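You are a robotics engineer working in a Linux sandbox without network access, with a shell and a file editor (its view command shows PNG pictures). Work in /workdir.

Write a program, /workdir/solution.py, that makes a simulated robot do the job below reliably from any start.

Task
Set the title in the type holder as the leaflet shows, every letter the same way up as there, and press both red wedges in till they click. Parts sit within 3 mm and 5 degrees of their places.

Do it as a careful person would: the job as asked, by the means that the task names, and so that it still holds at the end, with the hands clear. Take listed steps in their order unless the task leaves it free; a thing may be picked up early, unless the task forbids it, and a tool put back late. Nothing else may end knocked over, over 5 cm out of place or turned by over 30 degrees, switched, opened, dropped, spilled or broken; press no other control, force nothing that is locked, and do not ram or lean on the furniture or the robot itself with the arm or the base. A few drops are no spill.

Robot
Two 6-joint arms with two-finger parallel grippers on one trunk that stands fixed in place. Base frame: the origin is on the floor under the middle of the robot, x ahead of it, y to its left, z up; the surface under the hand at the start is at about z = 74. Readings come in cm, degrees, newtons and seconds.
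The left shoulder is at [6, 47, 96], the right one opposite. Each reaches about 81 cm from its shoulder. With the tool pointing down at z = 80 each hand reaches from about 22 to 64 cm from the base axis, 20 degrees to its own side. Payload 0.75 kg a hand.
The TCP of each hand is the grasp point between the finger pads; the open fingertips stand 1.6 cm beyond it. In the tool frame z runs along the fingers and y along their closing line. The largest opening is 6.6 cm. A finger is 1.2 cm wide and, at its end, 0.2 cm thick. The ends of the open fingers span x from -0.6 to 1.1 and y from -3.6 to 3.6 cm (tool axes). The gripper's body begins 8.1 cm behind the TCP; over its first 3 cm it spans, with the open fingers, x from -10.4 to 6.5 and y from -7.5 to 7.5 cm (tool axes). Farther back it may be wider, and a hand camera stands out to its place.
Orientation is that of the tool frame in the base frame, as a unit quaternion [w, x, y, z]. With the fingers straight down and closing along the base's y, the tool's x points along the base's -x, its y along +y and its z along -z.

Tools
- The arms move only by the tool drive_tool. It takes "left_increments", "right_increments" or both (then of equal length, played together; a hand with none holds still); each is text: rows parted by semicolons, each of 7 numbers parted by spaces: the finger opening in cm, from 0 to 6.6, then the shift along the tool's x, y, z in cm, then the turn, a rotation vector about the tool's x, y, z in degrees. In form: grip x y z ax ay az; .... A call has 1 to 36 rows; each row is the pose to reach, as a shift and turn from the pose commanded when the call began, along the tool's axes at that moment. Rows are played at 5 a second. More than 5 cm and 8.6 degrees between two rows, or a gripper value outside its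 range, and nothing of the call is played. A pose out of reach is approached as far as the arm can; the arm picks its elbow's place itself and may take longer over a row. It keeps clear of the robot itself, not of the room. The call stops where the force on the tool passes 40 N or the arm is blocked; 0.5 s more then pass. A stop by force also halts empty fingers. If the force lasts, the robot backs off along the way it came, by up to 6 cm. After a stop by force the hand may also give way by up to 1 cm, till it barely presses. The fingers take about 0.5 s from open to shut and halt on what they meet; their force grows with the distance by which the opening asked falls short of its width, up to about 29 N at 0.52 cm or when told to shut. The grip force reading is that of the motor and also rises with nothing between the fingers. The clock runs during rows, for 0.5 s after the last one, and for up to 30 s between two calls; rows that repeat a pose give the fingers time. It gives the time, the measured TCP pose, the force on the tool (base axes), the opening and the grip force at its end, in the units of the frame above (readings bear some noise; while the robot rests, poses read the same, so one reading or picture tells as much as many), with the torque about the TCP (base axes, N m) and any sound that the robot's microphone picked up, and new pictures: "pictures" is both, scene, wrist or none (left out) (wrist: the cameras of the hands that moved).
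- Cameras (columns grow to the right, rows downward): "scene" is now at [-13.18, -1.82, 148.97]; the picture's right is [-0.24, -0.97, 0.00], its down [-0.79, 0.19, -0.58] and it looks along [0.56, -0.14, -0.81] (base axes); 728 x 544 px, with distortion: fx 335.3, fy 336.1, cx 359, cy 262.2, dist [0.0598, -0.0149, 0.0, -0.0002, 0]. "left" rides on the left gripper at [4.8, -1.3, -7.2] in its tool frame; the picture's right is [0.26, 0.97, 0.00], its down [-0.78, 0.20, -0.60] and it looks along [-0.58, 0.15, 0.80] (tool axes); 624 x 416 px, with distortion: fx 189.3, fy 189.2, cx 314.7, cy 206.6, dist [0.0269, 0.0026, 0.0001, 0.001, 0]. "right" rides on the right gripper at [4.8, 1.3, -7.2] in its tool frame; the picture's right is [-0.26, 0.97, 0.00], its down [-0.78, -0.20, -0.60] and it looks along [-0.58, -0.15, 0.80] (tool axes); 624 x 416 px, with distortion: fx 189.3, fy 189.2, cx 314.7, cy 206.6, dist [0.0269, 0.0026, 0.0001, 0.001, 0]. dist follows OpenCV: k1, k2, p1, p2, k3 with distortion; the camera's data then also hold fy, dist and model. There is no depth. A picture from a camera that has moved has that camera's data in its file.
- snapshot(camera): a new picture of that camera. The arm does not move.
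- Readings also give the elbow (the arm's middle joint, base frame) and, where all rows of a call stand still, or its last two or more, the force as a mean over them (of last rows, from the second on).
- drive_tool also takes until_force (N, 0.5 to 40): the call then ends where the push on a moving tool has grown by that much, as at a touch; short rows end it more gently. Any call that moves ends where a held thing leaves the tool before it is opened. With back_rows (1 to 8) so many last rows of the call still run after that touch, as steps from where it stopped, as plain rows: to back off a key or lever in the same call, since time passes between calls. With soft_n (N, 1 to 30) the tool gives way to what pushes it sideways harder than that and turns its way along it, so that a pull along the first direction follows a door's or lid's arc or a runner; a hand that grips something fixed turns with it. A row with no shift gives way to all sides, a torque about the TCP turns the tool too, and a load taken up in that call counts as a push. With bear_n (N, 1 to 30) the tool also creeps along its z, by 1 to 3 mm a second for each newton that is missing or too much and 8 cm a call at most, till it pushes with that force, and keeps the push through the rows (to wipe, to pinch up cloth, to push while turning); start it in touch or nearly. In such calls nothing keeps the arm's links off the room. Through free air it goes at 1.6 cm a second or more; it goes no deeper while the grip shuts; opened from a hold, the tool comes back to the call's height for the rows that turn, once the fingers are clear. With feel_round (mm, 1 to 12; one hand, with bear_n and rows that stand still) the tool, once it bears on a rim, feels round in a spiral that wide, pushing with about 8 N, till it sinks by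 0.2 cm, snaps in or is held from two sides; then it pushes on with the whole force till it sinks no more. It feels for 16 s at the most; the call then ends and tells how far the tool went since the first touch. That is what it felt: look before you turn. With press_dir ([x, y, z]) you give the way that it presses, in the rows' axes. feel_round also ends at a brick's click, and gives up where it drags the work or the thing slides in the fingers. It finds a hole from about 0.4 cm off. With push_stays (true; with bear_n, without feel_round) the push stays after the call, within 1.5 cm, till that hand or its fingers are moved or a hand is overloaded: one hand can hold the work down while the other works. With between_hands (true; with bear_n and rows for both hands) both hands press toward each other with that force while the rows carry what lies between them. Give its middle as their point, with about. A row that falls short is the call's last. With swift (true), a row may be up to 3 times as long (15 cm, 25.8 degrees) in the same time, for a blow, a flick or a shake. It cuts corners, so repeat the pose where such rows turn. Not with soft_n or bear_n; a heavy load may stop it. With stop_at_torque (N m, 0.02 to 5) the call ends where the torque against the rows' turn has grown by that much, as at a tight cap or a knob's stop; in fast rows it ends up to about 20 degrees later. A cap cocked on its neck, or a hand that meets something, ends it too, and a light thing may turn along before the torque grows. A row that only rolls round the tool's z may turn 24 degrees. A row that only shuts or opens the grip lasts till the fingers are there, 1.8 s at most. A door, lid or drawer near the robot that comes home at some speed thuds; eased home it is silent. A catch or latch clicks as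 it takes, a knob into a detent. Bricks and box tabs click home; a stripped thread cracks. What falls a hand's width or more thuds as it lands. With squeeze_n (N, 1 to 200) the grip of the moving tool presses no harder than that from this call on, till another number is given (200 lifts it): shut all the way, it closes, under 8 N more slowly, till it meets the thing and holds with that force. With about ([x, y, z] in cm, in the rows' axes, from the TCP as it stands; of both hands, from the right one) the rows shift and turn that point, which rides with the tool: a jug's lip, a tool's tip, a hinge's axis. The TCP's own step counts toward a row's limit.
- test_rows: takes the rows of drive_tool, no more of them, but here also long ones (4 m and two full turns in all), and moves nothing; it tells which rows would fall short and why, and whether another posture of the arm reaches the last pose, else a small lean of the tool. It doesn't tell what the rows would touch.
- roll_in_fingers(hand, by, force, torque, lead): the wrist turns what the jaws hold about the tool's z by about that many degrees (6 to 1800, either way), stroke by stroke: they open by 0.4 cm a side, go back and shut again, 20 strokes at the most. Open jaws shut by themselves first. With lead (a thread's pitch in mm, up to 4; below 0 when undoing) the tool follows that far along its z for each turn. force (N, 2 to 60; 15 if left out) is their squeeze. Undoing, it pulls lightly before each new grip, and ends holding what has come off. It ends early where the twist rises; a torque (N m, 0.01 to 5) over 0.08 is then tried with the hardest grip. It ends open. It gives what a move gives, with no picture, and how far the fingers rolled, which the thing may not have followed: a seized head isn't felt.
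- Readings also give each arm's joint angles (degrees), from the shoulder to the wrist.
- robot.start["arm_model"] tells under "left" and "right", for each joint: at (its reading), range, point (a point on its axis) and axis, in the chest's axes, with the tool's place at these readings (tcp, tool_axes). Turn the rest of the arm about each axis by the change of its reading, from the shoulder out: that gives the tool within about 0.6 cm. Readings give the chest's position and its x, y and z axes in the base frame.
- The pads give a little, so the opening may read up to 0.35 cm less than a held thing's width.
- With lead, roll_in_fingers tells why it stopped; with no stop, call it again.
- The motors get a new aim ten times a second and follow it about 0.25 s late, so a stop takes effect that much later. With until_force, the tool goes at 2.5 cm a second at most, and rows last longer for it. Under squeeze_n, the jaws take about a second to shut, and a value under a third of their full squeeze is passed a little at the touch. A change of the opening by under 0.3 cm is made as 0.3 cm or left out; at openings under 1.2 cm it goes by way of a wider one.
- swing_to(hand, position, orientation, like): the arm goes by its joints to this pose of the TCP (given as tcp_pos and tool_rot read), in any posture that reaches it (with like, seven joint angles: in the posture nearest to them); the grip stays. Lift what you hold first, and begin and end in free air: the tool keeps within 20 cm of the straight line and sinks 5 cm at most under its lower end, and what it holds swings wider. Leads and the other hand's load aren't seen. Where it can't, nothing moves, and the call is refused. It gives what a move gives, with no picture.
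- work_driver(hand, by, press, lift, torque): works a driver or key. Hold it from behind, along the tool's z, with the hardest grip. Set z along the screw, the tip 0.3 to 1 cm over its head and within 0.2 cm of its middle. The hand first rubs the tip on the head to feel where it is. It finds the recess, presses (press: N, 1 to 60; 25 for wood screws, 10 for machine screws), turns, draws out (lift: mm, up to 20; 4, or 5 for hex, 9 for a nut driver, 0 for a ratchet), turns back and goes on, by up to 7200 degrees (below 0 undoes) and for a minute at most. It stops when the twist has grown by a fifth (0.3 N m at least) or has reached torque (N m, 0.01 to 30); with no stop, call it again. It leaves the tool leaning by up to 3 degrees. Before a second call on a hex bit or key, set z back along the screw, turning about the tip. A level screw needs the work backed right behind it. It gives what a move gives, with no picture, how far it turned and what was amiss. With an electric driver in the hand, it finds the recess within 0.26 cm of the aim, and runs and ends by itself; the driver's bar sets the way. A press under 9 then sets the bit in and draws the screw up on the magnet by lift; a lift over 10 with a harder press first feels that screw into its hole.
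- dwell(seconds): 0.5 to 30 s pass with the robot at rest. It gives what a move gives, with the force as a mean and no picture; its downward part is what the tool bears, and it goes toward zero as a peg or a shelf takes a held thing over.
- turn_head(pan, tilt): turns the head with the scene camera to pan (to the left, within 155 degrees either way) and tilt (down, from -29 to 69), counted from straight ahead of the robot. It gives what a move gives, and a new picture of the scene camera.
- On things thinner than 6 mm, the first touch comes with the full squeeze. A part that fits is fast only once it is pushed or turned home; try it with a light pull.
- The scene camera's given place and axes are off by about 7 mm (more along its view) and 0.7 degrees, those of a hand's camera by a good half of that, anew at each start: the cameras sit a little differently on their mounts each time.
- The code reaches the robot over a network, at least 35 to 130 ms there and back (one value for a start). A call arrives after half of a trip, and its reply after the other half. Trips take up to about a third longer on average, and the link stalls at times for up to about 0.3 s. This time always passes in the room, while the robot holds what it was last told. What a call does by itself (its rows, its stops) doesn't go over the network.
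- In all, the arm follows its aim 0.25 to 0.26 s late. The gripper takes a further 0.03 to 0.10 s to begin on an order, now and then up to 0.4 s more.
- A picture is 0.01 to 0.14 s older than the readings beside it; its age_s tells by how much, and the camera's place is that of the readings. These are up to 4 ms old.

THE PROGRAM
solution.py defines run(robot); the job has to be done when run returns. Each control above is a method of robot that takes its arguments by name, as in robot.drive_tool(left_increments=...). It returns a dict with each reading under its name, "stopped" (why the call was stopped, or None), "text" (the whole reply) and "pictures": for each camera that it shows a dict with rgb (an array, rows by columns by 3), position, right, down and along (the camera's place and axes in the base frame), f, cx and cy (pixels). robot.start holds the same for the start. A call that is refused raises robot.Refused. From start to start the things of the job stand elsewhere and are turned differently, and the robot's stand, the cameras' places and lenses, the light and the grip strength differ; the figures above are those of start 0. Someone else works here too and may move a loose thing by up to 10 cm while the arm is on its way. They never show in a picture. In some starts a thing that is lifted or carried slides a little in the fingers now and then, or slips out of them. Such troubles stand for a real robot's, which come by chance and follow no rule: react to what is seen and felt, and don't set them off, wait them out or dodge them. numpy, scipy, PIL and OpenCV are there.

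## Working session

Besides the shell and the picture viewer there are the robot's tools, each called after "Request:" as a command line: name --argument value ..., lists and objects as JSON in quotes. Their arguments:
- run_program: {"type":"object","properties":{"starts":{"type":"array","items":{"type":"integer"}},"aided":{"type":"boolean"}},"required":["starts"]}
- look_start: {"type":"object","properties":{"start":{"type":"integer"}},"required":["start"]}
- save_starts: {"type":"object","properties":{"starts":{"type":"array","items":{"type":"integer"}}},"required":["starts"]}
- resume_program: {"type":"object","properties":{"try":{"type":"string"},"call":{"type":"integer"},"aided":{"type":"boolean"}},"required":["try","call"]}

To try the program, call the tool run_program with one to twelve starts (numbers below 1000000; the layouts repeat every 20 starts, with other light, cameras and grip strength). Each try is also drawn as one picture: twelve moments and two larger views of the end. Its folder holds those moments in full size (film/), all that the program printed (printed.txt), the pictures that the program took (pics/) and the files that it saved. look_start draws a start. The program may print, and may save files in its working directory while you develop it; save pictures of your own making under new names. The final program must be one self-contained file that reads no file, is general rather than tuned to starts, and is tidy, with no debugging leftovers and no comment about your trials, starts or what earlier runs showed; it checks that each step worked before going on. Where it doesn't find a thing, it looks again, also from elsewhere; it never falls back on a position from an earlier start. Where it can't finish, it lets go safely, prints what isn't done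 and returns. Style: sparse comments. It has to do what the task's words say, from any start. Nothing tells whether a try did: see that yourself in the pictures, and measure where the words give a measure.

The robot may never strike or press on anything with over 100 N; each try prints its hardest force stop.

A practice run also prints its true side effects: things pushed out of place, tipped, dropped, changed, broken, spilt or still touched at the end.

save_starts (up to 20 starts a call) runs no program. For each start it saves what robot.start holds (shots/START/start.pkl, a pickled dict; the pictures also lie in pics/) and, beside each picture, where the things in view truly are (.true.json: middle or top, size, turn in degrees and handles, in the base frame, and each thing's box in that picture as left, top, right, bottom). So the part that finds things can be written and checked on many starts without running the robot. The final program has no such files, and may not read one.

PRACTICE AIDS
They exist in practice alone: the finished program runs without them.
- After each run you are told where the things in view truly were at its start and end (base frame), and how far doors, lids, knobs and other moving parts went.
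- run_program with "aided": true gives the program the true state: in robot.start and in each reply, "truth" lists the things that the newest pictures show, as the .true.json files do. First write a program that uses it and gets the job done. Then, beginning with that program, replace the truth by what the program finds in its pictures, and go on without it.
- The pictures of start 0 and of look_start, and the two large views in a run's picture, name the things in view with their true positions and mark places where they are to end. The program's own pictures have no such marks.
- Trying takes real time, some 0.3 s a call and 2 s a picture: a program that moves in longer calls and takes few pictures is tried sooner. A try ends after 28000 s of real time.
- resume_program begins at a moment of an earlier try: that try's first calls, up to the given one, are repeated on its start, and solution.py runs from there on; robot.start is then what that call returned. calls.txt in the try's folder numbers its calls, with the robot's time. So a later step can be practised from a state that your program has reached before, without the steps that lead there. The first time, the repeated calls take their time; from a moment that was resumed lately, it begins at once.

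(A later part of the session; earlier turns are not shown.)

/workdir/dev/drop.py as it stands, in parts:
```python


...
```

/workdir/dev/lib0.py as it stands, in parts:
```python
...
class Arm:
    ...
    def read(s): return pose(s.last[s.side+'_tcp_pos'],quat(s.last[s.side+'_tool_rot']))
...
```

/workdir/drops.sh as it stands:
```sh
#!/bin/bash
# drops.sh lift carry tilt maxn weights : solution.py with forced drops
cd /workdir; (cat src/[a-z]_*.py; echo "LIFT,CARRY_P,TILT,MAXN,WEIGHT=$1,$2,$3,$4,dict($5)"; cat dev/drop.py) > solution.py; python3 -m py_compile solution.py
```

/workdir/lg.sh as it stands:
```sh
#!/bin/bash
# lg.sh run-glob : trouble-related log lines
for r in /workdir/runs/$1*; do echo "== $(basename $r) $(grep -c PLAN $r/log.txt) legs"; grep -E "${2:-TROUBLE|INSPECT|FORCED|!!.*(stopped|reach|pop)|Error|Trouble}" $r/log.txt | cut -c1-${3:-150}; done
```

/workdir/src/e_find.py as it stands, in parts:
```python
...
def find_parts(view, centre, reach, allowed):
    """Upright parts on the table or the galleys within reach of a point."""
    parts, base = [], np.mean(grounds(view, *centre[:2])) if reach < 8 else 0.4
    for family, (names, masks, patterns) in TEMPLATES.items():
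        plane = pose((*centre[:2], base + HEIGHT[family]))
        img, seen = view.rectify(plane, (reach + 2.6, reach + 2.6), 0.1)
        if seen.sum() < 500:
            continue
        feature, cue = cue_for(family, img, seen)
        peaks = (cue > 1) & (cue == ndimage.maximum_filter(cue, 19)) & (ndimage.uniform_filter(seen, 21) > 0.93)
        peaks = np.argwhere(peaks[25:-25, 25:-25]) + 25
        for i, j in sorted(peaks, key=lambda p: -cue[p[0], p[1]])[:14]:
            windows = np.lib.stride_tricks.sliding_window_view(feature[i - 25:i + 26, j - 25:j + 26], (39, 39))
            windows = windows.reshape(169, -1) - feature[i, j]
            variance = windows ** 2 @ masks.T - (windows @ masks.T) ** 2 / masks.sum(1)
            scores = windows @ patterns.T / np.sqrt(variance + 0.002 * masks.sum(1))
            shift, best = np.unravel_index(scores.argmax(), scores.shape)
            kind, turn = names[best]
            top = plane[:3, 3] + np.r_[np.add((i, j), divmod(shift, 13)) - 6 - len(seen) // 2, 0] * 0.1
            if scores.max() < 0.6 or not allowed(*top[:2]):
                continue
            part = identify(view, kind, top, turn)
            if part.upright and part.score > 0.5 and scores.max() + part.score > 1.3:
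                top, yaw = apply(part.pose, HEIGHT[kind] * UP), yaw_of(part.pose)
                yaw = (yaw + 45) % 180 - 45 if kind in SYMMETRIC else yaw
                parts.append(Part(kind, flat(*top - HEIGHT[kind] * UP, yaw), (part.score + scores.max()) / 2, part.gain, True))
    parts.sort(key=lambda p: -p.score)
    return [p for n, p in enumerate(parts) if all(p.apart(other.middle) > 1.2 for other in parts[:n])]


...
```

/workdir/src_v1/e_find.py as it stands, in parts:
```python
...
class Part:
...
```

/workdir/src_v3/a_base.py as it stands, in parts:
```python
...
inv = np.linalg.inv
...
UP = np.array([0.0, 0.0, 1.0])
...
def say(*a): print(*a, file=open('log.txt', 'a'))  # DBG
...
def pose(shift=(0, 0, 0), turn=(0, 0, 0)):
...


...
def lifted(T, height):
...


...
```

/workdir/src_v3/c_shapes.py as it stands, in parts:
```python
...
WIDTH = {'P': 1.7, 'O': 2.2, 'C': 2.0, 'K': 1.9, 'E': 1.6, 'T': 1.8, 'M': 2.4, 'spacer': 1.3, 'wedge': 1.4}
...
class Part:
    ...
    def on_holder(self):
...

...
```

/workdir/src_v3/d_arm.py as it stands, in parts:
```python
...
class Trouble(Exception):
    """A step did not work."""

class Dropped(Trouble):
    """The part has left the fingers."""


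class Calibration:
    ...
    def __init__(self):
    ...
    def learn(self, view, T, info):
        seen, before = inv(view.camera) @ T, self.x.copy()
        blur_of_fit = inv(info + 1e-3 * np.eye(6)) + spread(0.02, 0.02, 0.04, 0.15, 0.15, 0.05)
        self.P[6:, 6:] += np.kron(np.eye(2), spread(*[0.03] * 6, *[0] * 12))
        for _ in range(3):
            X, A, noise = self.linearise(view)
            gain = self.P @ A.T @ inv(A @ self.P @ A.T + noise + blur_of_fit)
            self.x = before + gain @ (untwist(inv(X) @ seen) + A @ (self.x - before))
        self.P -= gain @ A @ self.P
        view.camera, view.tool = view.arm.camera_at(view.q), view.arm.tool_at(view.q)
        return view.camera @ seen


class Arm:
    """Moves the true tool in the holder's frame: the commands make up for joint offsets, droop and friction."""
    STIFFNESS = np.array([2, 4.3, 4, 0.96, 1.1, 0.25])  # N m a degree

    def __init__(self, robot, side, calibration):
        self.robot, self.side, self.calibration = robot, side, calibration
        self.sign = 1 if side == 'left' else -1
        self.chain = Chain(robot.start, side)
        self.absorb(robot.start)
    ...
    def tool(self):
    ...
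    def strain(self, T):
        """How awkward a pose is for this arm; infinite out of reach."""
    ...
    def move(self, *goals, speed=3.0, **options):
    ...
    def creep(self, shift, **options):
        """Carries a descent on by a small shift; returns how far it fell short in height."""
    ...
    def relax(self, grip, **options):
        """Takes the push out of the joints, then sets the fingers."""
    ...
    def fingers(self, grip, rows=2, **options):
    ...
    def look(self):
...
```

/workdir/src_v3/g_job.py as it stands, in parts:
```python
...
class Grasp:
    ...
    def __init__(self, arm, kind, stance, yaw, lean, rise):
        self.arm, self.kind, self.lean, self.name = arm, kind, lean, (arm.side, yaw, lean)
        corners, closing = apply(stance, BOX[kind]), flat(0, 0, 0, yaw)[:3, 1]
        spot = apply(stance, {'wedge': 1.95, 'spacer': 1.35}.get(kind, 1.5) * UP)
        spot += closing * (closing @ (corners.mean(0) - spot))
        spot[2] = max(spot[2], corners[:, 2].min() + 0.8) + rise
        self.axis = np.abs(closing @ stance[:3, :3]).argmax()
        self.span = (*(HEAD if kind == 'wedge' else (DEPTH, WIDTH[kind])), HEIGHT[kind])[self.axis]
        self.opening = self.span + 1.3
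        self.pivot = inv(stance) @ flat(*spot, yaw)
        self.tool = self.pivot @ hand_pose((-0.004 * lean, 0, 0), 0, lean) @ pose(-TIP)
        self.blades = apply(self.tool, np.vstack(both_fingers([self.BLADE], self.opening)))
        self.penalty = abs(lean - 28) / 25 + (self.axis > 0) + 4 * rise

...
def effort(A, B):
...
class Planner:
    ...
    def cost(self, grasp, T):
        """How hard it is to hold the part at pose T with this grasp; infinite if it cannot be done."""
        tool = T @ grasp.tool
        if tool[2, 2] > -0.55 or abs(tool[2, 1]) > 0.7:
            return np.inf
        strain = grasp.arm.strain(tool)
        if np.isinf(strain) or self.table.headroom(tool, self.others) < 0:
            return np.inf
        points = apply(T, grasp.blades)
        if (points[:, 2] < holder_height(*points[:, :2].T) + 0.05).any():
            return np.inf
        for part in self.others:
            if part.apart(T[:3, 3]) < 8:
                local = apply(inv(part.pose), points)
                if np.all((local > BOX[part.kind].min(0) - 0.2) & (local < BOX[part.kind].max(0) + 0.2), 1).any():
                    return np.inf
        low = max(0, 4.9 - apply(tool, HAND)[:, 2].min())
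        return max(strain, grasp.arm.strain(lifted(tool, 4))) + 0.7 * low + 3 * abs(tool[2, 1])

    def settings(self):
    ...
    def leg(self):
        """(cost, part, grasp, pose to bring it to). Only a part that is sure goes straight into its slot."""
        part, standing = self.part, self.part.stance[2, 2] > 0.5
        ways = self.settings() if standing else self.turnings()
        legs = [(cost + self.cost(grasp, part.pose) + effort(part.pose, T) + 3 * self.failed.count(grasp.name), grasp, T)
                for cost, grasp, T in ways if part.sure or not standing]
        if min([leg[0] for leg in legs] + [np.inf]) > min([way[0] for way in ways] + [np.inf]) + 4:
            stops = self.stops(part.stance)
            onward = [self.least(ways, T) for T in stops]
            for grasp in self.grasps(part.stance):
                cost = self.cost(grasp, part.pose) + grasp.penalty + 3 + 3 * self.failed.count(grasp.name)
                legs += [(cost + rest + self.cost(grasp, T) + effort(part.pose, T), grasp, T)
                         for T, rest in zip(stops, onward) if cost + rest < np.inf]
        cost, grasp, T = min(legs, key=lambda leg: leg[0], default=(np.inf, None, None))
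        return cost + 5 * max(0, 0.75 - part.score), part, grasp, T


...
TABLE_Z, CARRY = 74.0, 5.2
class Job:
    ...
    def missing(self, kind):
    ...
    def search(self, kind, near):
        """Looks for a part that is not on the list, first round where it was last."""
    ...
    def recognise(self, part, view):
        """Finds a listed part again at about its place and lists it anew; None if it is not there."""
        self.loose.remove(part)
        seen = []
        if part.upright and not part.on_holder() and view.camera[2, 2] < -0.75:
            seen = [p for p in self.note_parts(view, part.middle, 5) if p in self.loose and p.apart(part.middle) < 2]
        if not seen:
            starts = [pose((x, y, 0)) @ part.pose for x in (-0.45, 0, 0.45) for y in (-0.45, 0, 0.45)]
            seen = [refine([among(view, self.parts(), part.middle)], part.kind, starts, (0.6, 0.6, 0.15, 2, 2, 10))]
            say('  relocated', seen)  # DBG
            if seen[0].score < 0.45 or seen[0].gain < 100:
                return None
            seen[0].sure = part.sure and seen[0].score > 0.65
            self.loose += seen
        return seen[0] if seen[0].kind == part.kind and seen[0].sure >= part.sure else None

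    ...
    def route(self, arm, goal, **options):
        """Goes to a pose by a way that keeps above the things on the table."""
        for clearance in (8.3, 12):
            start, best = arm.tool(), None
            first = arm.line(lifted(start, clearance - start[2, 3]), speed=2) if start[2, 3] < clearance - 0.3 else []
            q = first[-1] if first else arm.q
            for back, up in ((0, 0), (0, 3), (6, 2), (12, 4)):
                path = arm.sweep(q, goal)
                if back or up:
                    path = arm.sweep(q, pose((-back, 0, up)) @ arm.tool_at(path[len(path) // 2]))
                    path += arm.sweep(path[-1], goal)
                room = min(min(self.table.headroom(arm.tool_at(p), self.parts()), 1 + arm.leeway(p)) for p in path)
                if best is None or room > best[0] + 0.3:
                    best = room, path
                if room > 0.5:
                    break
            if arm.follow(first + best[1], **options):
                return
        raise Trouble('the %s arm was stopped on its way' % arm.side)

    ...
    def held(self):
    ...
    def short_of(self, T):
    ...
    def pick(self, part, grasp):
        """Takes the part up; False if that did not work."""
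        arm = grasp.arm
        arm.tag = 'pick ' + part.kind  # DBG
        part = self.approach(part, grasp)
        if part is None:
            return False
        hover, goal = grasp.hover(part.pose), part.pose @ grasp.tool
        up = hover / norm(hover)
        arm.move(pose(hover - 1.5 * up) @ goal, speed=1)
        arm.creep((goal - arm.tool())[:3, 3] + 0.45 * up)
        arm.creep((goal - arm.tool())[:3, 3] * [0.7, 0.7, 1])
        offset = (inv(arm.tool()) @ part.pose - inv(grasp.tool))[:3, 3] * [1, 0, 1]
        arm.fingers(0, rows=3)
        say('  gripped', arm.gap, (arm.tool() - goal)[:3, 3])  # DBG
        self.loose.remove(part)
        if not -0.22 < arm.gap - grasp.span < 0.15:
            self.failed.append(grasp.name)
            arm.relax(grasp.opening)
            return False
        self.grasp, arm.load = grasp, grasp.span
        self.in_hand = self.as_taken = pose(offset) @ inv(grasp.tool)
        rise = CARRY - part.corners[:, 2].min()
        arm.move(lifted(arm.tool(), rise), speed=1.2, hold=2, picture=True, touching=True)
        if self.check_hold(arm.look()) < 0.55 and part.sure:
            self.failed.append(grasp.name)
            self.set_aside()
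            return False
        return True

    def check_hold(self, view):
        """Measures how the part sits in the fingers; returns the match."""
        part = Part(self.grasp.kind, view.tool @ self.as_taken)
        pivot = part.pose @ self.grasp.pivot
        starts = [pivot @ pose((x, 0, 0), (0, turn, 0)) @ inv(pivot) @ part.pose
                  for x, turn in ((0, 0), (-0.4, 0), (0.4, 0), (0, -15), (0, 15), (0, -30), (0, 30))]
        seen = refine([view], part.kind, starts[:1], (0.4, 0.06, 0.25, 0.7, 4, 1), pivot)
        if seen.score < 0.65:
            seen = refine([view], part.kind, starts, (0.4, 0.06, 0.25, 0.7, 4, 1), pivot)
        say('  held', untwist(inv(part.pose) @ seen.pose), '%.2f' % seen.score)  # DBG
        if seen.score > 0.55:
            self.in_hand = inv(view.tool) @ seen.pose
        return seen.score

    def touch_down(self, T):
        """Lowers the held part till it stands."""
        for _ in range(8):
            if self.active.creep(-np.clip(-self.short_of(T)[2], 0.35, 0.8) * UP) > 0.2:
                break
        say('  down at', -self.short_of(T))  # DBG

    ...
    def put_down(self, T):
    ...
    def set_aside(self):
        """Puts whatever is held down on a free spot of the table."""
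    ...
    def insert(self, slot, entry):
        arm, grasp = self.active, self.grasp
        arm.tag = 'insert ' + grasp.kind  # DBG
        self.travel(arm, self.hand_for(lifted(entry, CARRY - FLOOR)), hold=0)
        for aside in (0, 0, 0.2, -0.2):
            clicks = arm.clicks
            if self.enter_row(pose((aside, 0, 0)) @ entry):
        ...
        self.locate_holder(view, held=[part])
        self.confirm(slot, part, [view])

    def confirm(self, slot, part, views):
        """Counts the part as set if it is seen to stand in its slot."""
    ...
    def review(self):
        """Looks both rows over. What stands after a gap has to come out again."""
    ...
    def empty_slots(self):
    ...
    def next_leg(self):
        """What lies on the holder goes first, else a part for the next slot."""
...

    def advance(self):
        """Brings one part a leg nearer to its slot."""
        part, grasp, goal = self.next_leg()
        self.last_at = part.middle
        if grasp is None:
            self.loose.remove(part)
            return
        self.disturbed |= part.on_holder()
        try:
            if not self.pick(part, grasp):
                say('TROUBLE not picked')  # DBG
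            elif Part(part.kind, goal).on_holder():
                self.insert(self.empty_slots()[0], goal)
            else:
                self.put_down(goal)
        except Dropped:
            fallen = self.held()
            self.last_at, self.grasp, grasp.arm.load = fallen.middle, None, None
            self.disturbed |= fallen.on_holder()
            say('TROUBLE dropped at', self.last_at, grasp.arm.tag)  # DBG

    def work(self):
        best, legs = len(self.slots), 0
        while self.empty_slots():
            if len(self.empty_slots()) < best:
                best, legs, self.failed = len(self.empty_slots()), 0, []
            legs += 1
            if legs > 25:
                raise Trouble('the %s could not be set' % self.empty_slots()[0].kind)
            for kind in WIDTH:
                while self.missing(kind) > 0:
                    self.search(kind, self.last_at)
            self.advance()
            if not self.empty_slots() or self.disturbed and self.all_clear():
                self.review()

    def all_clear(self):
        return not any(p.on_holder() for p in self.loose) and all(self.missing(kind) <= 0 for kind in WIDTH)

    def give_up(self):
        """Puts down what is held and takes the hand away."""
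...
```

```bash
cd /workdir && cat > dev/ed.py <<'EOF'
def sub(f,a,b,n=1):
    f='/workdir/src/'+f; s=open(f).read(); assert s.count(a)>=1,(f,a); assert n==0 or s.count(a)==n,(f,a,s.count(a)); open(f,'w').write(s.replace(a,b))
def between(f,a,b,new):
    f='/workdir/src/'+f; s=open(f).read(); assert s.count(a)==1,(f,a,s.count(a)); i=s.index(a); j=s.index(b,i) if b else len(s); open(f,'w').write(s[:i]+new+s[j:])
EOF
python3 - <<'EOF'
exec(open('/workdir/dev/ed.py').read())
sub('e_find.py',"if part.upright and part.score > 0.5 and scores.max() + part.score > 1.3:","if part.upright and part.gain > 150 and part.score > max(0.5, 1.3 - scores.max()):")
sub('d_arm.py','''class Dropped(Trouble):''','''class Stopped(Trouble):
    """An arm did not get where it was sent."""


class Dropped(Trouble):''')
g='g_job.py'
sub(g,"self.arm, self.kind, self.lean, self.name = arm, kind, lean, (arm.side, yaw, lean)","self.arm, self.kind, self.lean = arm, kind, lean\n        self.name = arm.side[0], yaw, lean, rise  # DBG")
sub(g,"spot[2] = max(spot[2], corners[:, 2].min() + 0.8) + rise","spot[2] = min(max(spot[2], corners[:, 2].min() + 0.75) + rise, corners[:, 2].max() - 0.45)")
sub(g,"""        return max(strain, grasp.arm.strain(lifted(tool, 4))) + 0.7 * low + 3 * abs(tool[2, 1])
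""","""        misses = sum(max(0, 3 - 20 * effort(tool, failed)) for failed in self.failed)
        return max(strain, grasp.arm.strain(lifted(tool, 4))) + 0.7 * low + 3 * abs(tool[2, 1]) + misses
""")
sub(g," + effort(part.pose, T) + 3 * self.failed.count(grasp.name), grasp, T)"," + effort(part.pose, T), grasp, T)")
sub(g,"grasp.penalty + 3 + 3 * self.failed.count(grasp.name)","grasp.penalty + 3")
sub(g,"""        cost, grasp, T = min(legs, key=lambda leg: leg[0], default=(np.inf, None, None))
""","""        cost, grasp, T = min([(np.inf, None, None)] + legs, key=lambda leg: leg[0])
""")
sub(g,"raise Trouble('the %s arm was stopped on its way' % arm.side)","raise Stopped('the %s arm was stopped on its way' % arm.side)")
sub(g,"if seen[0].score < 0.45 or seen[0].gain < 100:","if seen[0].score < 0.4 or seen[0].gain < 150:")
between(g,"        arm.creep((goal - arm.tool())[:3, 3] * [0.7, 0.7, 1])","    def check_hold",'''        for _ in range(3):
            if arm.creep((goal - arm.tool())[:3, 3] * [0.7, 0.7, 1]) < 0.2:
                break
        offset = (inv(arm.tool()) @ part.pose - inv(grasp.tool))[:3, 3] * [1, 0, 1]
        arm.fingers(0, rows=3)
        say('  gripped', arm.gap, (arm.tool() - goal)[:3, 3])  # DBG
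        self.loose.remove(part)
        if abs(arm.gap + 0.04 - grasp.span) > (0.19 if part.sure else 0.7):
            arm.relax(grasp.opening)
            return False
        self.grasp, arm.load = grasp, arm.gap
        self.in_hand = self.as_taken = pose(offset) @ inv(grasp.tool)
        rise = CARRY - part.corners[:, 2].min()
        arm.move(lifted(arm.tool(), rise), speed=1.2, hold=2, picture=True, touching=True)
        return self.check_hold(arm.look()) > 0.55 or not part.sure

''')
between(g,"        for _ in range(8):\n            if self.active.creep(-np.clip","        say('  down at'",'''        stalls = 0
        for _ in range(9):
            stalled = self.active.creep(-np.clip(-self.short_of(T)[2], 0.35, 0.8) * UP) > 0.2
            stalls = (stalls + 1) * stalled
            if stalls > (self.short_of(T)[2] < -0.15):
                break
''')
sub(g,"""        else:
            self.failed.append(grasp.name)
            self.disturbed = True
            return self.set_aside()
""","""        else:
            self.failed.append(entry @ grasp.tool)
            self.disturbed = True
            return
""")
between(g,"    def advance(self):","    def all_clear",'''    def advance(self):
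        """Brings one part a leg nearer to its slot."""
        part, grasp, goal = self.next_leg()
        self.last_at = part.middle
        self.disturbed |= part.on_holder()
        if grasp is None:
            self.loose.remove(part)
        elif not self.pick(part, grasp):
            say('TROUBLE not picked')  # DBG
            self.failed.append(part.pose @ grasp.tool)
        elif Part(part.kind, goal).on_holder():
            self.insert(self.empty_slots()[0], goal)
        else:
            self.put_down(goal)

    def step(self):
        lost = [kind for kind in WIDTH if self.missing(kind) > 0]
        if self.grasp:
            self.set_aside()
        elif lost:
            self.search(lost[0], self.last_at)
        elif self.disturbed and not any(part.on_holder() for part in self.loose):
            self.review()
        else:
            self.advance()

    def work(self):
        best, steps = len(self.slots), 0
        while self.empty_slots() or self.disturbed:
            if len(self.empty_slots()) < best:
                best, steps, self.failed = len(self.empty_slots()), 0, []
            steps += 1
            if steps > 50:
                raise Trouble('too many tries have failed')
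            try:
                self.step()
            except Dropped:
                fallen = self.held()
                self.last_at, self.grasp, self.active.load = fallen.middle, None, None
                self.disturbed |= fallen.on_holder()
                say('TROUBLE dropped at', self.last_at, self.active.tag)  # DBG
            except Stopped as stop:
                say('TROUBLE stopped')  # DBG
                self.failed.append(stop.goal)
            self.disturbed |= best > 0 and not self.empty_slots()

''')
between(g,"    def all_clear","    def give_up","")
sub(g,"raise Stopped('the %s arm was stopped on its way' % arm.side)","raise Stopped(goal)")
sub('d_arm.py','''    """An arm did not get where it was sent."""
''','''    def __init__(self, goal):
        super().__init__('an arm was stopped on its way')
        self.goal = goal
''')
EOF
sed -n '/def review/,/^def run/p' src/g_job.py | head -30
```

```text
    def review(self):
        """Looks both rows over. What stands after a gap has to come out again."""
        self.disturbed = False
        views = self.circle(np.zeros(3))
        for slot in self.slots:
            if slot.part and slot.before and not slot.before.part:
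                self.loose.append(slot.part)
                slot.part = None
            elif slot.part:
                self.confirm(slot, slot.part, views)

    # ------------------------------------------------------------ the whole

    def empty_slots(self):
        return [slot for slot in self.slots if not slot.part]

    def next_leg(self):
        """What lies on the holder goes first, else a part for the next slot."""
        slots = {slot.kind: slot for slot in reversed(self.empty_slots())}
        wanted = self.empty_slots()[0].kind
        parts = [p for p in self.loose if p.on_holder()] or [p for p in self.loose if p.kind == wanted]
        cost, part, grasp, goal = min((Planner(self, slots[p.kind], p).leg() for p in parts), key=lambda leg: leg[0])
        say('PLAN', '%.1f' % cost, part, grasp, goal is not None and Part(part.kind, goal))  # DBG
        return part, grasp, goal

    def advance(self):
        """Brings one part a leg nearer to its slot."""
        part, grasp, goal = self.next_leg()
        self.last_at = part.middle
        self.disturbed |= part.on_holder()
```

```bash
cd /workdir && python3 - <<'EOF'
exec(open('/workdir/dev/ed.py').read())
g='g_job.py'
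sub(g,"            self.disturbed |= best > 0 and not self.empty_slots()\n","")
sub(g,"        self.confirm(slot, part, [view])\n","        self.confirm(slot, part, [view])\n        self.disturbed |= not self.empty_slots()\n")
EOF
./drops.sh 0.15 0.06 0.15 2 wedge=4,spacer=3
```

```text
(no output)
```

Request:
run_program --starts '[16,17,18]' --aided true

```text
start 16: the program ran to its end; ended at 1688 s after 611 calls; force stops 0; side effects: none; picture: runs/017_start16/film.png
truly, at the start (base frame, cm): brass letter middle [41.2, -31.2, 76.0], turned -74.0 degrees; brass letter middle [34.8, 15.5, 76.0], turned -57.0 degrees; brass letter middle [49.8, -22.5, 76.0], turned 14.0 degrees; brass letter middle [42.4, 12.8, 76.0], turned -66.0 degrees; brass letter middle [33.0, 7.7, 76.0], turned -61.0 degrees; brass letter middle [44.6, -24.0, 76.0], turned -71.0 degrees; type spacer middle [37.7, 10.3, 75.7], turned -147.0 degrees; brass letter middle [39.5, -25.5, 76.0], turned -72.0 degrees; brass letter middle [39.5, 18.1, 76.0], turned -61.0 degrees; brass letter middle [51.5, -28.2, 76.0], turned -69.0 degrees; brass letter middle [46.3, -29.7, 76.0], turned 18.0 degrees; type spacer middle [30.1, 13.0, 75.7], turned -61.0 degrees; locking wedge middle [44.2, 20.6, 76.4], turned -65.0 degrees; locking wedge middle [56.6, -26.7, 76.4], turned -74.0 degrees; type galley middle [48.1, -26.1, 74.4], turned -74.0 degrees; guide block middle [53.0, -40.2, 78.3], turned 0.0 degrees
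truly, at the end (base frame, cm): brass letter middle [52.7, -9.5, 76.1], turned -90.0 degrees; brass letter middle [48.3, -1.6, 76.1], turned -90.0 degrees; brass letter middle [52.7, -5.5, 76.1], turned -90.0 degrees; brass letter middle [52.7, -3.5, 76.1], turned -90.0 degrees; brass letter middle [52.7, -1.8, 76.1], turned -90.0 degrees; brass letter middle [52.7, -0.1, 76.1], turned -90.0 degrees; type spacer middle [48.3, -9.7, 75.8], turned -90.0 degrees; brass letter middle [48.3, -7.9, 76.1], turned -90.0 degrees; brass letter middle [48.3, -5.9, 76.1], turned -90.0 degrees; brass letter middle [48.3, -3.9, 76.1], turned -90.0 degrees; brass letter middle [52.7, -7.6, 76.1], turned -90.0 degrees; type spacer middle [48.3, 0.2, 75.8], turned 90.0 degrees; locking wedge middle [52.7, 1.7, 76.6], turned 90.0 degrees; locking wedge middle [48.3, 1.7, 76.6], turned 90.0 degrees; type galley middle [38.6, 14.2, 74.4], turned -61.0 degrees; type galley middle [48.1, -26.1, 74.4], turned -74.0 degrees
Stopped: a O cannot be found. Not set: O, C, K, E, T, wedge, spacer, wedge.

start 17: the program ran to its end; ended at 1086 s after 439 calls; force stops 0; side effects: none; picture: runs/017_start17/film.png
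truly, at the start (base frame, cm): brass letter middle [36.3, -28.7, 76.0], turned -80.0 degrees; brass letter middle [43.5, 19.5, 76.0], turned -77.0 degrees; brass letter middle [45.8, -21.0, 76.0], turned 8.0 degrees; brass letter middle [49.8, 14.3, 76.0], turned -86.0 degrees; brass letter middle [39.2, 12.7, 76.0], turned -81.0 degrees; brass letter middle [40.5, -21.9, 76.0], turned -77.0 degrees; type spacer middle [44.4, 13.5, 75.7], turned -167.0 degrees; brass letter middle [35.3, -22.8, 76.0], turned -78.0 degrees; brass letter middle [48.9, 20.3, 76.0], turned -81.0 degrees; brass letter middle [46.8, -26.9, 76.0], turned -75.0 degrees; brass letter middle [41.5, -27.8, 76.0], turned 12.0 degrees; type spacer middle [38.3, 18.7, 75.7], turned -81.0 degrees; locking wedge middle [54.1, 21.1, 76.4], turned -85.0 degrees; locking wedge middle [52.1, -26.0, 76.4], turned -80.0 degrees; type galley middle [46.6, 16.9, 74.4], turned -81.0 degrees; type galley middle [43.7, -24.4, 74.4], turned -80.0 degrees
truly, at the end (base frame, cm): brass letter middle [52.7, -9.5, 76.1], turned -90.0 degrees; brass letter middle [43.5, 19.5, 76.0], turned -77.0 degrees; brass letter middle [52.7, -5.5, 76.1], turned -90.0 degrees; brass letter middle [52.7, -3.5, 76.1], turned -91.0 degrees; brass letter middle [52.7, -1.8, 76.1], turned -91.0 degrees; brass letter middle [52.7, -0.1, 76.1], turned -91.0 degrees; type spacer middle [48.3, -9.7, 75.8], turned -90.0 degrees; brass letter middle [48.3, -7.9, 76.1], turned -90.0 degrees; brass letter middle [48.3, -5.9, 76.1], turned -91.0 degrees; brass letter middle [46.6, -15.7, 75.2], turned -93.0 degrees; brass letter middle [52.7, -7.6, 76.1], turned -90.0 degrees; type spacer middle [38.3, 18.7, 75.7], turned -81.0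 degrees; locking wedge middle [54.4, 19.5, 75.5], turned 94.0 degrees; locking wedge middle [52.7, 1.7, 76.6], turned -90.0 degrees; type galley middle [43.7, -24.6, 74.4], turned -81.0 degrees; type galley middle [46.6, 16.9, 74.4], turned -81.0 degrees
Stopped: a T cannot be found. Not set: T, wedge, M, O, spacer, wedge.

start 18: the program ran to its end; ended at 2137 s after 764 calls; force stops 0; side effects: none; picture: runs/017_start18/film.png
truly, at the start (base frame, cm): brass letter middle [41.0, -29.2, 76.0], turned -85.0 degrees; brass letter middle [46.8, 20.0, 76.0], turned -82.0 degrees; brass letter middle [51.1, -22.3, 76.0], turned 3.0 degrees; brass letter middle [52.6, 14.4, 76.0], turned -91.0 degrees; brass letter middle [41.9, 13.7, 76.0], turned -86.0 degrees; brass letter middle [45.7, -22.7, 76.0], turned -82.0 degrees; type spacer middle [47.2, 14.0, 75.7], turned -172.0 degrees; brass letter middle [40.5, -23.2, 76.0], turned -83.0 degrees; brass letter middle [52.2, 20.4, 76.0], turned -86.0 degrees; brass letter middle [51.6, -28.3, 76.0], turned -80.0 degrees; brass letter middle [46.3, -28.7, 76.0], turned 7.0 degrees; type spacer middle [41.5, 19.7, 75.7], turned -86.0 degrees; locking wedge middle [57.5, 20.7, 76.4], turned -90.0 degrees; locking wedge middle [56.9, -27.8, 76.4], turned -85.0 degrees; type galley middle [48.7, -25.5, 74.4], turned -85.0 degrees; guide block middle [53.0, -40.2, 78.3], turned 0.0 degrees
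truly, at the end (base frame, cm): brass letter middle [52.7, -9.5, 76.1], turned -90.0 degrees; brass letter middle [48.3, -1.6, 76.1], turned -90.0 degrees; brass letter middle [52.7, -5.5, 76.1], turned -90.0 degrees; brass letter middle [52.7, -3.5, 76.1], turned -90.0 degrees; brass letter middle [48.3, -5.9, 76.1], turned -90.0 degrees; brass letter middle [52.7, -0.1, 76.1], turned -90.0 degrees; type spacer middle [48.3, 0.1, 75.8], turned 90.0 degrees; brass letter middle [48.3, -7.9, 76.1], turned -90.0 degrees; brass letter middle [52.7, -1.8, 76.1], turned -90.0 degrees; brass letter middle [48.3, -3.9, 76.1], turned -90.0 degrees; brass letter middle [52.7, -7.6, 76.1], turned -90.0 degrees; type spacer middle [48.3, -9.7, 75.9], turned 90.0 degrees; locking wedge middle [48.3, 1.7, 76.6], turned 90.0 degrees; locking wedge middle [52.7, 1.7, 76.6], turned -90.0 degrees; type galley middle [48.7, -25.5, 74.4], turned -85.0 degrees; type galley middle [49.8, 17.1, 74.4], turned -86.0 degrees
Stopped: a O cannot be found. Not set: O, C, K, E, T, wedge, E, M, O, spacer, wedge.
```

```bash
cd /workdir && ./lg.sh 017 "TROUBLE|INSPECT|FORCED|!!.*(stopped|reach|pop)|Error" 100 | head -90
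```

```text
== 017_start16 27 legs
FORCED lift
TROUBLE dropped at [ -8.66 -27.38   6.43] pick P
TROUBLE not picked
FORCED lift
TROUBLE dropped at [-11.52   4.54   7.35] pick wedge
  INSPECT wedge [-11.52   4.54] None [ 0.34 -0.99  0.34 -1.03]
  INSPECT wedge [-6.58 -5.12] wedge(-6.5 -5.0 -0.40 -33 up[ 0.99  0.06 -0.11] q0.67/2844) [0.67 2.84
FORCED lift
TROUBLE dropped at [  6.59 -22.51   7.24] pick wedge
  INSPECT wedge [  4.32 -22.75] wedge(3.9 -23.2 0.53 -158 up[-1.   -0.02 -0.09] q0.64/2121) [0.64 2.
FORCED lift
TROUBLE dropped at [-12.75  14.43   6.36] pick spacer
FORCED lift
TROUBLE dropped at [-20.54  17.23   6.1 ] pick spacer
  INSPECT wedge [-10.7    0.27] wedge(-10.7 0.2 -0.23 -90 up[-1.   -0.01 -0.1 ] q0.73/2955) [0.73 2.
TROUBLE not confirmed
  INSPECT P [ 2.19 -5.35] P(2.2 -5.6 0.96 0 q0.50/4504) [0.5  4.5  0.5  4.43]
TROUBLE not confirmed
  INSPECT O [ 2.19 -3.53] None [0.39 5.65 0.39 5.62]
TROUBLE not confirmed
  INSPECT E [-2.19 -1.71] E(-2.2 -2.0 0.92 1 q0.49/3728) [0.49 3.73 0.5  3.71]
TROUBLE not confirmed
  INSPECT O [-2.19  2.39] O(-2.2 2.3 0.90 -2 q0.56/5090) [0.56 5.09 0.54 5.06]
TROUBLE not confirmed
  INSPECT spacer [-2.19  4.32] None [ 0.21 -0.32  0.17 -0.31]
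  INSPECT O [-2.19  4.32] None [ 0.17 -0.09  0.09 -0.17]
== 017_start17 21 legs
FORCED lift
TROUBLE dropped at [ -8.71 -23.86   6.55] pick O
FORCED lift
TROUBLE dropped at [-0.74 18.81  6.52] pick K
FORCED lift
TROUBLE dropped at [-10.13 -18.     6.55] pick T
FORCED lift
TROUBLE dropped at [ 4.14 25.28  6.9 ] pick wedge
FORCED lift
TROUBLE dropped at [ 3.93 25.48  7.31] pick wedge
  INSPECT wedge [ 4.19 23.98] wedge(4.1 23.6 0.41 -178 up[-0.04 -1.   -0.06] q0.67/1081) [0.67 1.08 
FORCED lift
TROUBLE dropped at [-6.2  17.56  6.34] pick spacer
FORCED carry 0.60
TROUBLE dropped at [-0.42 -8.25  6.42] insert M
  INSPECT M [ -3.95 -11.7 ] M(-4.0 -11.6 0.01 172 up[-0.01  1.    0.03] q0.53/1429) [0.53 1.43 0.53 
TROUBLE not confirmed
  INSPECT T [2.19 3.89] None 0.05935641
  INSPECT T [-2.19 -1.79] None 0.07956554
== 017_start18 35 legs
   !! 178.6 [] stopped in row 10 (right hand): the held thing left the tool; the commanded pose is n
TROUBLE dropped at [  1.5  -13.07   6.27] insert C
  INSPECT C [  2.12 -12.9 ] C(2.1 -12.9 -0.03 79 up[-1. -0.  0.] q0.65/1761) [0.65 1.76 0.63 1.54]
  INSPECT C [-11.   -0.1] C(-11.1 -0.0 -0.06 92 up[-1.    0.    0.02] q0.69/2365) [0.69 2.36 0.66 2.
FORCED lift
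TROUBLE dropped at [-8.99 17.93  6.78] pick E
  INSPECT E [-8.76 17.09] E(-8.8 17.1 0.57 4 up[-0.01  1.   -0.03] q0.69/2185) [0.69 2.19 0.69 2.02]
FORCED lift
TROUBLE dropped at [-11.57  -5.06   6.33] pick T
FORCED lift
TROUBLE dropped at [ 6.61 24.77  6.94] pick wedge
FORCED lift
TROUBLE dropped at [ 6.43 24.67  6.78] pick wedge
   !! 748.9 [] None ['left hand out of reach, approached as far as the arm can: row 6 (row 6: joint 
   !! 756.7 [] None ['left hand out of reach, approached as far as the arm can: row 3 (row 3: joint 
  INSPECT wedge [-11.1    3.24] wedge(-11.1 3.0 -0.31 3 up[ 0.    1.   -0.06] q0.76/2810) [0.76 2.81
TROUBLE not confirmed
  INSPECT P [ 2.19 -5.4 ] P(2.1 -5.5 0.90 0 q0.58/4886) [0.58 4.89 0.57 4.83]
TROUBLE not confirmed
  INSPECT T [2.19 3.86] T(2.1 3.9 0.96 0 q0.63/3733) [0.63 3.73 0.63 3.73]
FORCED carry 0.95
TROUBLE dropped at [-2.44 -5.3   6.33] insert spacer
  INSPECT spacer [-2.44 -5.3 ] spacer(-2.1 -5.3 0.86 4 up[-1.    0.05  0.02] q0.54/3447) [0.54 3.45 
FORCED lift
TROUBLE dropped at [-1.97 -5.24  6.54] pick spacer
  INSPECT spacer [-1.97 -5.24] spacer(-2.3 -5.5 0.89 -177 up[-1.   -0.08  0.02] q0.53/3320) [0.53 3.
FORCED lift
TROUBLE dropped at [ -9.89 -19.15   6.54] pick M
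  INSPECT E [-14.04   9.64] E(-13.9 9.6 -0.22 1 up[ 0.01  1.   -0.03] q0.77/2425) [0.77 2.43 0.72 2.
TROUBLE not picked
  INSPECT wedge [-11.08   3.29] wedge(-11.1 3.2 -0.24 -177 up[-0.   -0.99 -0.1 ] q0.71/2471) [0.71 2
TROUBLE not confirmed
  INSPECT wedge [-2.19  5.65] wedge(-2.2 5.8 1.05 1 q0.58/2961) [0.58 2.96 0.57 2.93]
TROUBLE not confirmed
  INSPECT P [ 2.19 -5.5 ] P(2.2 -5.5 0.97 -0 q0.48/3806) [0.48 3.81 0.47 3.78]
TROUBLE not confirmed
  INSPECT O [ 2.19 -3.55] None [ 0.18 -4.92  0.16 -5.08]
TROUBLE not confirmed
  INSPECT E [-2.19 -1.86] None [0.33 3.29 0.34 3.23]
  INSPECT O [-2.19 -1.86] None [0.38 3.35 0.33 3.2 ]
```

```bash
cd /workdir && for s in 16 17 18; do grep SET runs/017_start$s/log.txt | tail -14 | cut -c1-110; echo; done
```

```text
  SET M(-2.2 -3.9 0.91 -0 q0.70/1962) [-0.02 -0.   -0.    0.14  0.01 -0.05]
  SET E(-2.2 -1.7 0.90 0 q0.79/1860) [-0.04  0.17 -0.02  0.02 -0.09  0.04]
  SET M(-2.1 0.1 0.93 0 q0.79/2181) [ 0.06 -0.04  0.01 -0.01  0.06  0.1 ]
  SET O(-2.2 2.4 0.89 -0 q0.76/2608) [-0.03 -0.03 -0.03 -0.01 -0.05 -0.04]
  SET spacer(-2.2 4.3 0.91 -180 q0.92/2211) [  -0.03    0.16   -0.01    0.02   -0.01 -179.97]
  SET wedge(-2.2 5.6 0.92 -0 q0.87/1646) [-0.02  0.13 -0.    0.01 -0.05 -0.02]
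  SET P(2.2 -5.5 0.97 -0 q0.29/3575) [ 0.01 -0.01  0.05 -0.02  0.06 -0.1 ]
  SET O(2.2 -3.6 0.98 -0 q0.30/5408) [ 0.   -0.03  0.07 -0.24 -0.08 -0.02]
  SET spacer(-2.2 -5.8 0.91 180 q0.48/6567) [ -0.02  -0.02  -0.    -0.02   0.05 179.98]
  SET M(-2.2 -3.9 1.00 -0 q0.58/5822) [ 0.01 -0.03  0.09 -0.1   0.25 -0.19]
  SET E(-2.2 -1.9 0.99 -0 q0.43/4135) [ 0.03 -0.03  0.07 -0.12  0.13 -0.04]
  SET M(-2.2 0.0 0.98 0 q0.50/5056) [ 0.03 -0.09  0.06 -0.18  0.    0.04]
  SET O(-2.2 2.3 1.01 -0 q0.42/4285) [ 0.04 -0.11  0.09 -0.18 -0.07 -0.  ]
  SET spacer(-2.2 4.2 0.96 180 q0.44/2997) [ -0.     0.01   0.04   0.1   -0.04 179.9 ]

  SET T(2.1 3.9 0.92 -0 q0.71/1618) [-0.08 -0.03 -0.   -0.05 -0.15 -0.04]
  SET wedge(2.1 5.7 0.92 0 q0.91/1494) [-0.06  0.23 -0.    0.03 -0.07  0.01]
  SET spacer(-2.3 -5.7 0.92 -180 q0.91/1450) [  -0.08    0.01    0.      0.06    0.02 -179.94]
  SET M(-2.2 -3.9 0.90 0 q0.80/1687) [-0.02  0.   -0.01  0.07 -0.    0.02]
  SET E(-2.3 -1.8 0.89 -0 q0.82/1593) [-0.1   0.09 -0.03  0.07 -0.18 -0.02]
  SET P(2.2 -5.5 1.06 0 q0.58/3877) [-0.03  0.06  0.14 -0.13 -0.21  0.05]
  SET O(2.2 -3.5 0.97 -0 q0.62/4612) [ 0.03  0.08  0.05  0.06  0.09 -0.02]
  SET C(2.2 -1.4 1.00 0 q0.57/3782) [-0.01  0.12  0.08  0.1  -0.    0.01]
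  SET K(2.2 0.5 1.01 -0 q0.50/3153) [ 0.01  0.06  0.09 -0.14 -0.07 -0.1 ]
  SET E(2.2 2.3 1.03 0 q0.50/4070) [-0.02  0.07  0.11 -0.11  0.13  0.  ]
  SET T(2.1 4.0 1.03 0 q0.41/2422) [-0.07  0.04  0.11  0.03  0.02  0.01]
  SET spacer(-2.2 -5.7 0.94 -180 q0.53/5113) [  -0.01    0.01    0.02    0.05   -0.02 -179.93]
  SET M(-2.2 -3.8 1.02 0 q0.67/6634) [-0.    0.04  0.1   0.01  0.    0.09]
  SET E(-2.2 -1.8 1.00 -0 q0.60/4311) [ 0.    0.06  0.09 -0.12 -0.04 -0.07]

  SET T(2.1 3.9 0.97 -0 q0.45/3319) [-0.07 -0.06  0.06 -0.07 -0.02 -0.02]
  SET wedge(2.1 5.7 0.96 -0 q0.45/4450) [-0.04  0.17  0.04  0.06 -0.02 -0.07]
  SET spacer(-2.2 -5.7 0.92 -0 q0.95/2115) [-0.04  0.06  0.    0.   -0.04 -0.06]
  SET M(-2.2 -3.9 0.92 -0 q0.76/1870) [ 0.    0.02 -0.    0.11  0.06 -0.01]
  SET E(-2.2 -1.9 0.89 -0 q0.83/1344) [ 0.03  0.03 -0.03  0.   -0.05 -0.25]
  SET M(-2.2 0.1 0.94 0 q0.58/1672) [ 0.04 -0.    0.02 -0.03  0.09  0.22]
  SET O(-2.2 2.4 0.91 -0 q0.85/3189) [ 0.02 -0.   -0.01  0.02 -0.06 -0.01]
  SET spacer(-2.2 4.2 0.91 -0 q0.86/1873) [-0.03 -0.01 -0.01 -0.   -0.01 -0.16]
  SET wedge(-2.2 5.6 0.92 0 q0.62/154) [-0.01  0.12  0.   -0.04 -0.01  0.02]
  SET P(2.2 -5.5 1.00 -0 q0.40/3149) [ 0.01  0.01  0.08 -0.07 -0.13 -0.  ]
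  SET O(2.2 -3.6 0.97 0 q0.41/4874) [0.04 0.01 0.06 0.06 0.18 0.06]
  SET spacer(-2.2 -5.7 0.92 0 q0.49/4835) [ 0.01 -0.   -0.   -0.02 -0.05  0.12]
  SET M(-2.2 -3.9 1.00 0 q0.59/5250) [ 0.03  0.    0.09 -0.15  0.18  0.04]
  SET E(-2.2 -1.9 0.98 0 q0.37/3691) [ 0.04  0.    0.06 -0.05 -0.05  0.  ]
```

```bash
cd /workdir && f=runs/017_start18/log.txt; n=$(grep -n "748.9" $f | head -1 | cut -d: -f1); sed -n "$((n-5)),$((n+22))p" $f | cut -c1-200; echo ....; for f in runs/017_start1[68]/log.txt; do grep -B9 "not picked" $f | cut -c1-170 | grep -v creep; done; grep PLAN runs/017_start18/log.txt | cut -c6-140 | tail -22
```

```text
  enter [0.   0.03 1.13] True [-1.2  0.  -0.6]
   mv l t745 [2.24 6.87 8.76] err [ 0.28 -0.07  0.04] 0.7 F [0.4, 0.1, -2.2] g 2.09
   mv l t747 [2.18 6.82 6.8 ] err [ 0.11  0.05 -0.36] 0.2 F [-2.4, 1.5, 1.3] g 2.09
  held [ -0.    -0.84  -0.   -16.3    0.02  -0.06] 0.67
  holder [ 0.    0.06  0.06  0.28 -0.42 -0.18] 0.74 3.0
   !! 748.9 [] None ['left hand out of reach, approached as far as the arm can: row 6 (row 6: joint 2 at its end (1 is at the shoulder); short by 0.9 cm and 2.0 degrees)']
   mv l t749 [2.08 6.9  6.47] err [-0.62  0.49 -1.11] 1.6 F [9.5, -7.5, 10.9] g 2.09
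   creep [ 0.84 -0.58  0.57] err [-0.85  0.59 -0.58] F [-1.4  2.4 17.6]
   creep [ 0.83 -0.59 -0.75] err [-0.85 -0.58 -0.02] F [-6.6  3.7 16.6]
  enter [-0.74 -0.67  0.1 ] False [-6.6  3.7 16.6]
   mv l t756 [1.29 6.43 8.06] err [-0.53  0.54 -1.53] 3.0 F [-0.7, 0.2, -2.1] g 2.09
   !! 756.7 [] None ['left hand out of reach, approached as far as the arm can: row 3 (row 3: joint 2 at its end (1 is at the shoulder); short by 1.1 cm and 2.0 degrees)']
   mv l t757 [2.1  7.   7.19] err [-2.67  1.33 -3.64] 7.7 F [1.9, -2.1, 9.3] g 2.09
  held [-0.01  0.67  0.27 17.22  0.06  0.24] 0.78
  holder [-0.15 -0.02 -0.09 -0.13  0.01 -0.11] 0.69 1.2
   mv l t760 [2.34 6.99 5.38] err [ 0.01  0.14 -0.05] 0.5 F [1.8, -0.9, 0.8] g 2.09
   creep [-0.   -0.15 -0.49] err [-0.09  0.14 -0.22] F [ 0.1 -0.9  0.2]
   creep [ 0.09 -0.13 -0.75] err [-0.04  0.01  0.57] F [-6.3  5.8  7.6]
  enter [-0.07 -0.05  1.06] True [-9.2  6.9  8.8]
   creep [ 0.07  0.05 -0.75] err [-0.05 -0.09  0.72] F [-11.3   9.1  13.6]
  enter [-0.11 -0.52  0.88] True [-5.7  3.  10.9]
   mv l t774 [2.21 6.54 7.75] err [-0.03  0.08 -0.23] 0.2 F [6.0, -3.7, -3.1] g 2.09
   mv l t775 [1.99 7.   6.24] err [-0.06  0.1  -0.15] 0.7 F [-0.5, 0.6, -0.1] g 2.09
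  held [-0.02  1.31  0.42 31.75 -0.01  0.11] 0.43
  holder [ 0.07  0.13  0.17  0.14 -0.16 -0.07] 0.67 3.1
   mv l t777 [2.06 7.07 5.58] err [ 0.13 -0.03  0.19] 0.4 F [-5.6, 2.0, 1.0] g 2.09
   creep [-0.14  0.04 -0.74] err [ 0.   -0.05 -0.04] F [-4.8  2.5  2. ]
   creep [ 0.03  0.06 -0.75] err [ 0.   -0.02  0.27] F [-4.2  2.4  4. ]
....
   mv l t435 [-5.99 23.75  9.41] err [-0.12  0.12 -0.37] 0.7 F [1.1, -0.3, -0.2] g 3.56
   mv l t437 [-5.99 23.74  7.41] err [-0.02  0.08  0.04] 0.5 F [1.4, -1.5, 1.6] g 3.56
  seen [wedge(-6.4 24.7 0.76 25 q0.88/392!)]
   mv l t439 [-5.95 23.75  5.89] err [ 0.01 -0.08 -0.02] 0.3 F [-4.1, 3.5, 1.5] g 3.56
  gripped 2.08 [ 0.09 -0.03 -0.02]
   mv l t445 [-5.86 23.73  8.26] err [-0.03  0.01 -0.24] 0.2 F [2.1, -1.4, -1.6] g 2.08
  held [ 0.    0.13 -0.1   0.01 -0.   -0.02] 0.52
TROUBLE not picked
  in at [ 0.04 -0.13  0.16] [-5.7 10.3  9.3]
   mv l t1619 [-2.1   5.01  6.49] err [ 0.2  -0.06  0.08] 0.5 F [3.2, -1.9, -2.5] g 3.22
  holder [ 0.02  0.02 -0.06 -0.02  0.02  0.18] 0.74 0.6
  SET spacer(-2.2 4.2 0.91 -0 q0.86/1873) [-0.03 -0.01 -0.01 -0.   -0.01 -0.16]
PLAN 4.6 wedge(-11.1 3.0 -0.31 3 up[ 0.    1.   -0.06] q0.76/2810) <wedge ('r', -90, 35, 0)> wedge(-11.0 0.0 0.00 -180 q0.00/0)
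   mv l t1625 [-15.01  29.99  17.  ] err [ 0.25 -0.07  0.31] 0.7 F [4.0, -2.2, 0.1] g 3.22
   mv r t1629 [-10.96   1.44   6.43] err [-0.32  0.05 -0.13] 0.5 F [-2.7, -3.0, 1.6] g 3.45
   mv r t1630 [-10.96   1.44   4.43] err [ 0.09 -0.01  0.04] 0.4 F [-2.3, -2.2, 2.5] g 3.45
  relocated [wedge(-11.0 3.3 -0.26 3 up[-0.    1.   -0.07] q0.26/644)]
TROUBLE not picked
2.5 T(-11.5 -5.0 -0.02 30 q0.68/1276!) <T ('r', -90, 35, 0)> T(2.2 4.6 0.92 0 q0.00/0)
2.2 wedge(6.7 25.0 0.79 -1 q0.94/658!) <wedge ('l', 90, 35, 0)> wedge(2.2 5.7 0.92 0 q0.00/0)
2.2 wedge(6.5 24.9 0.81 1 q0.83/387!) <wedge ('l', 90, 35, 0)> wedge(2.2 5.7 0.92 0 q0.00/0)
2.2 wedge(6.3 24.8 0.80 1 q0.83/383!) <wedge ('l', 90, 35, 0)> wedge(2.2 5.7 0.92 0 q0.00/0)
8.3 wedge(6.8 -23.8 0.80 3 q0.95/851!) <wedge ('r', 90, 24, 0)> wedge(-12.0 -5.0 0.00 0 q0.00/0)
4.9 wedge(-12.0 -5.2 -0.03 -1 q0.90/878!) <wedge ('l', 90, 35, 0)> wedge(2.2 5.7 0.92 0 q0.00/0)
3.7 spacer(-9.1 23.6 0.81 4 q0.91/1613!) <spacer ('l', 90, 30, 0)> spacer(-14.0 9.5 0.00 0 q0.00/0)
0.7 spacer(-13.8 9.4 0.06 1 q0.85/1343!) <spacer ('r', -90, 24, 0)> spacer(-2.2 -5.3 0.92 0 q0.00/0)
9.1 spacer(-2.1 -5.3 0.86 4 up[-1.    0.05  0.02] q0.54/3447) <spacer ('r', 90, 3, 0)> spacer(-11.0 -4.0 0.00 -30 up[-1.  0.  0.] q0.00
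4.8 spacer(-2.3 -5.5 0.89 -177 up[-1.   -0.08  0.02] q0.53/3320) <spacer ('r', 0, 42, 0.5)> spacer(-11.0 -4.0 0.00 0 q0.00/0)
3.4 spacer(-11.2 -3.8 0.05 -5 q0.18/189!) <spacer ('r', -90, 24, 0)> spacer(-2.2 -5.3 0.92 0 q0.00/0)
1.4 M(-9.5 -19.4 0.76 7 q0.80/1691!) <M ('r', -90, 15, 0)> M(-2.2 -3.4 0.92 0 q0.00/0)
1.4 M(-10.0 -19.2 0.73 7 q0.81/1537!) <M ('r', -90, 15, 0)> M(-2.2 -3.4 0.92 0 q0.00/0)
6.7 E(-8.8 17.1 0.57 4 up[-0.01  1.   -0.03] q0.69/2185) <E ('l', 90, 30, 0)> E(-14.0 9.5 0.00 0 up[0. 1. 0.] q0.00/0)
4.5 E(-13.9 9.6 -0.22 1 up[ 0.01  1.   -0.03] q0.77/2425) <E ('r', -90, 35, 0)> E(-11.0 -4.0 0.00 60 q0.00/0)
0.6 E(-10.8 -4.0 -0.02 59 q0.79/1312!) <E ('r', -90, 30, 0)> E(-2.2 -1.4 0.92 0 q0.00/0)
1.6 M(1.6 -24.2 0.74 10 q0.79/1411!) <M ('r', -90, 15, 0)> M(-2.2 0.6 0.92 0 q0.00/0)
0.6 O(-3.9 24.1 0.78 7 q0.86/1984!) <O ('l', 90, 30, 0)> O(-2.2 2.9 0.92 0 q0.00/0)
1.1 spacer(-3.5 18.0 0.84 98 q0.89/2394!) <spacer ('l', 90, 24, 0)> spacer(-2.2 4.6 0.92 0 q0.00/0)
4.6 wedge(-11.1 3.0 -0.31 3 up[ 0.    1.   -0.06] q0.76/2810) <wedge ('r', -90, 35, 0)> wedge(-11.0 0.0 0.00 -180 q0.00/0)
5.1 wedge(-11.1 3.2 -0.24 -177 up[-0.   -0.99 -0.1 ] q0.71/2471) <wedge ('r', -90, -48, 0)> wedge(-11.0 0.0 0.00 30 q0.00/0)
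0.5 wedge(-10.9 0.2 -0.07 30 q0.86/885!) <wedge ('r', -90, 30, 0)> wedge(-2.2 5.7 0.92 0 q0.00/0)
```

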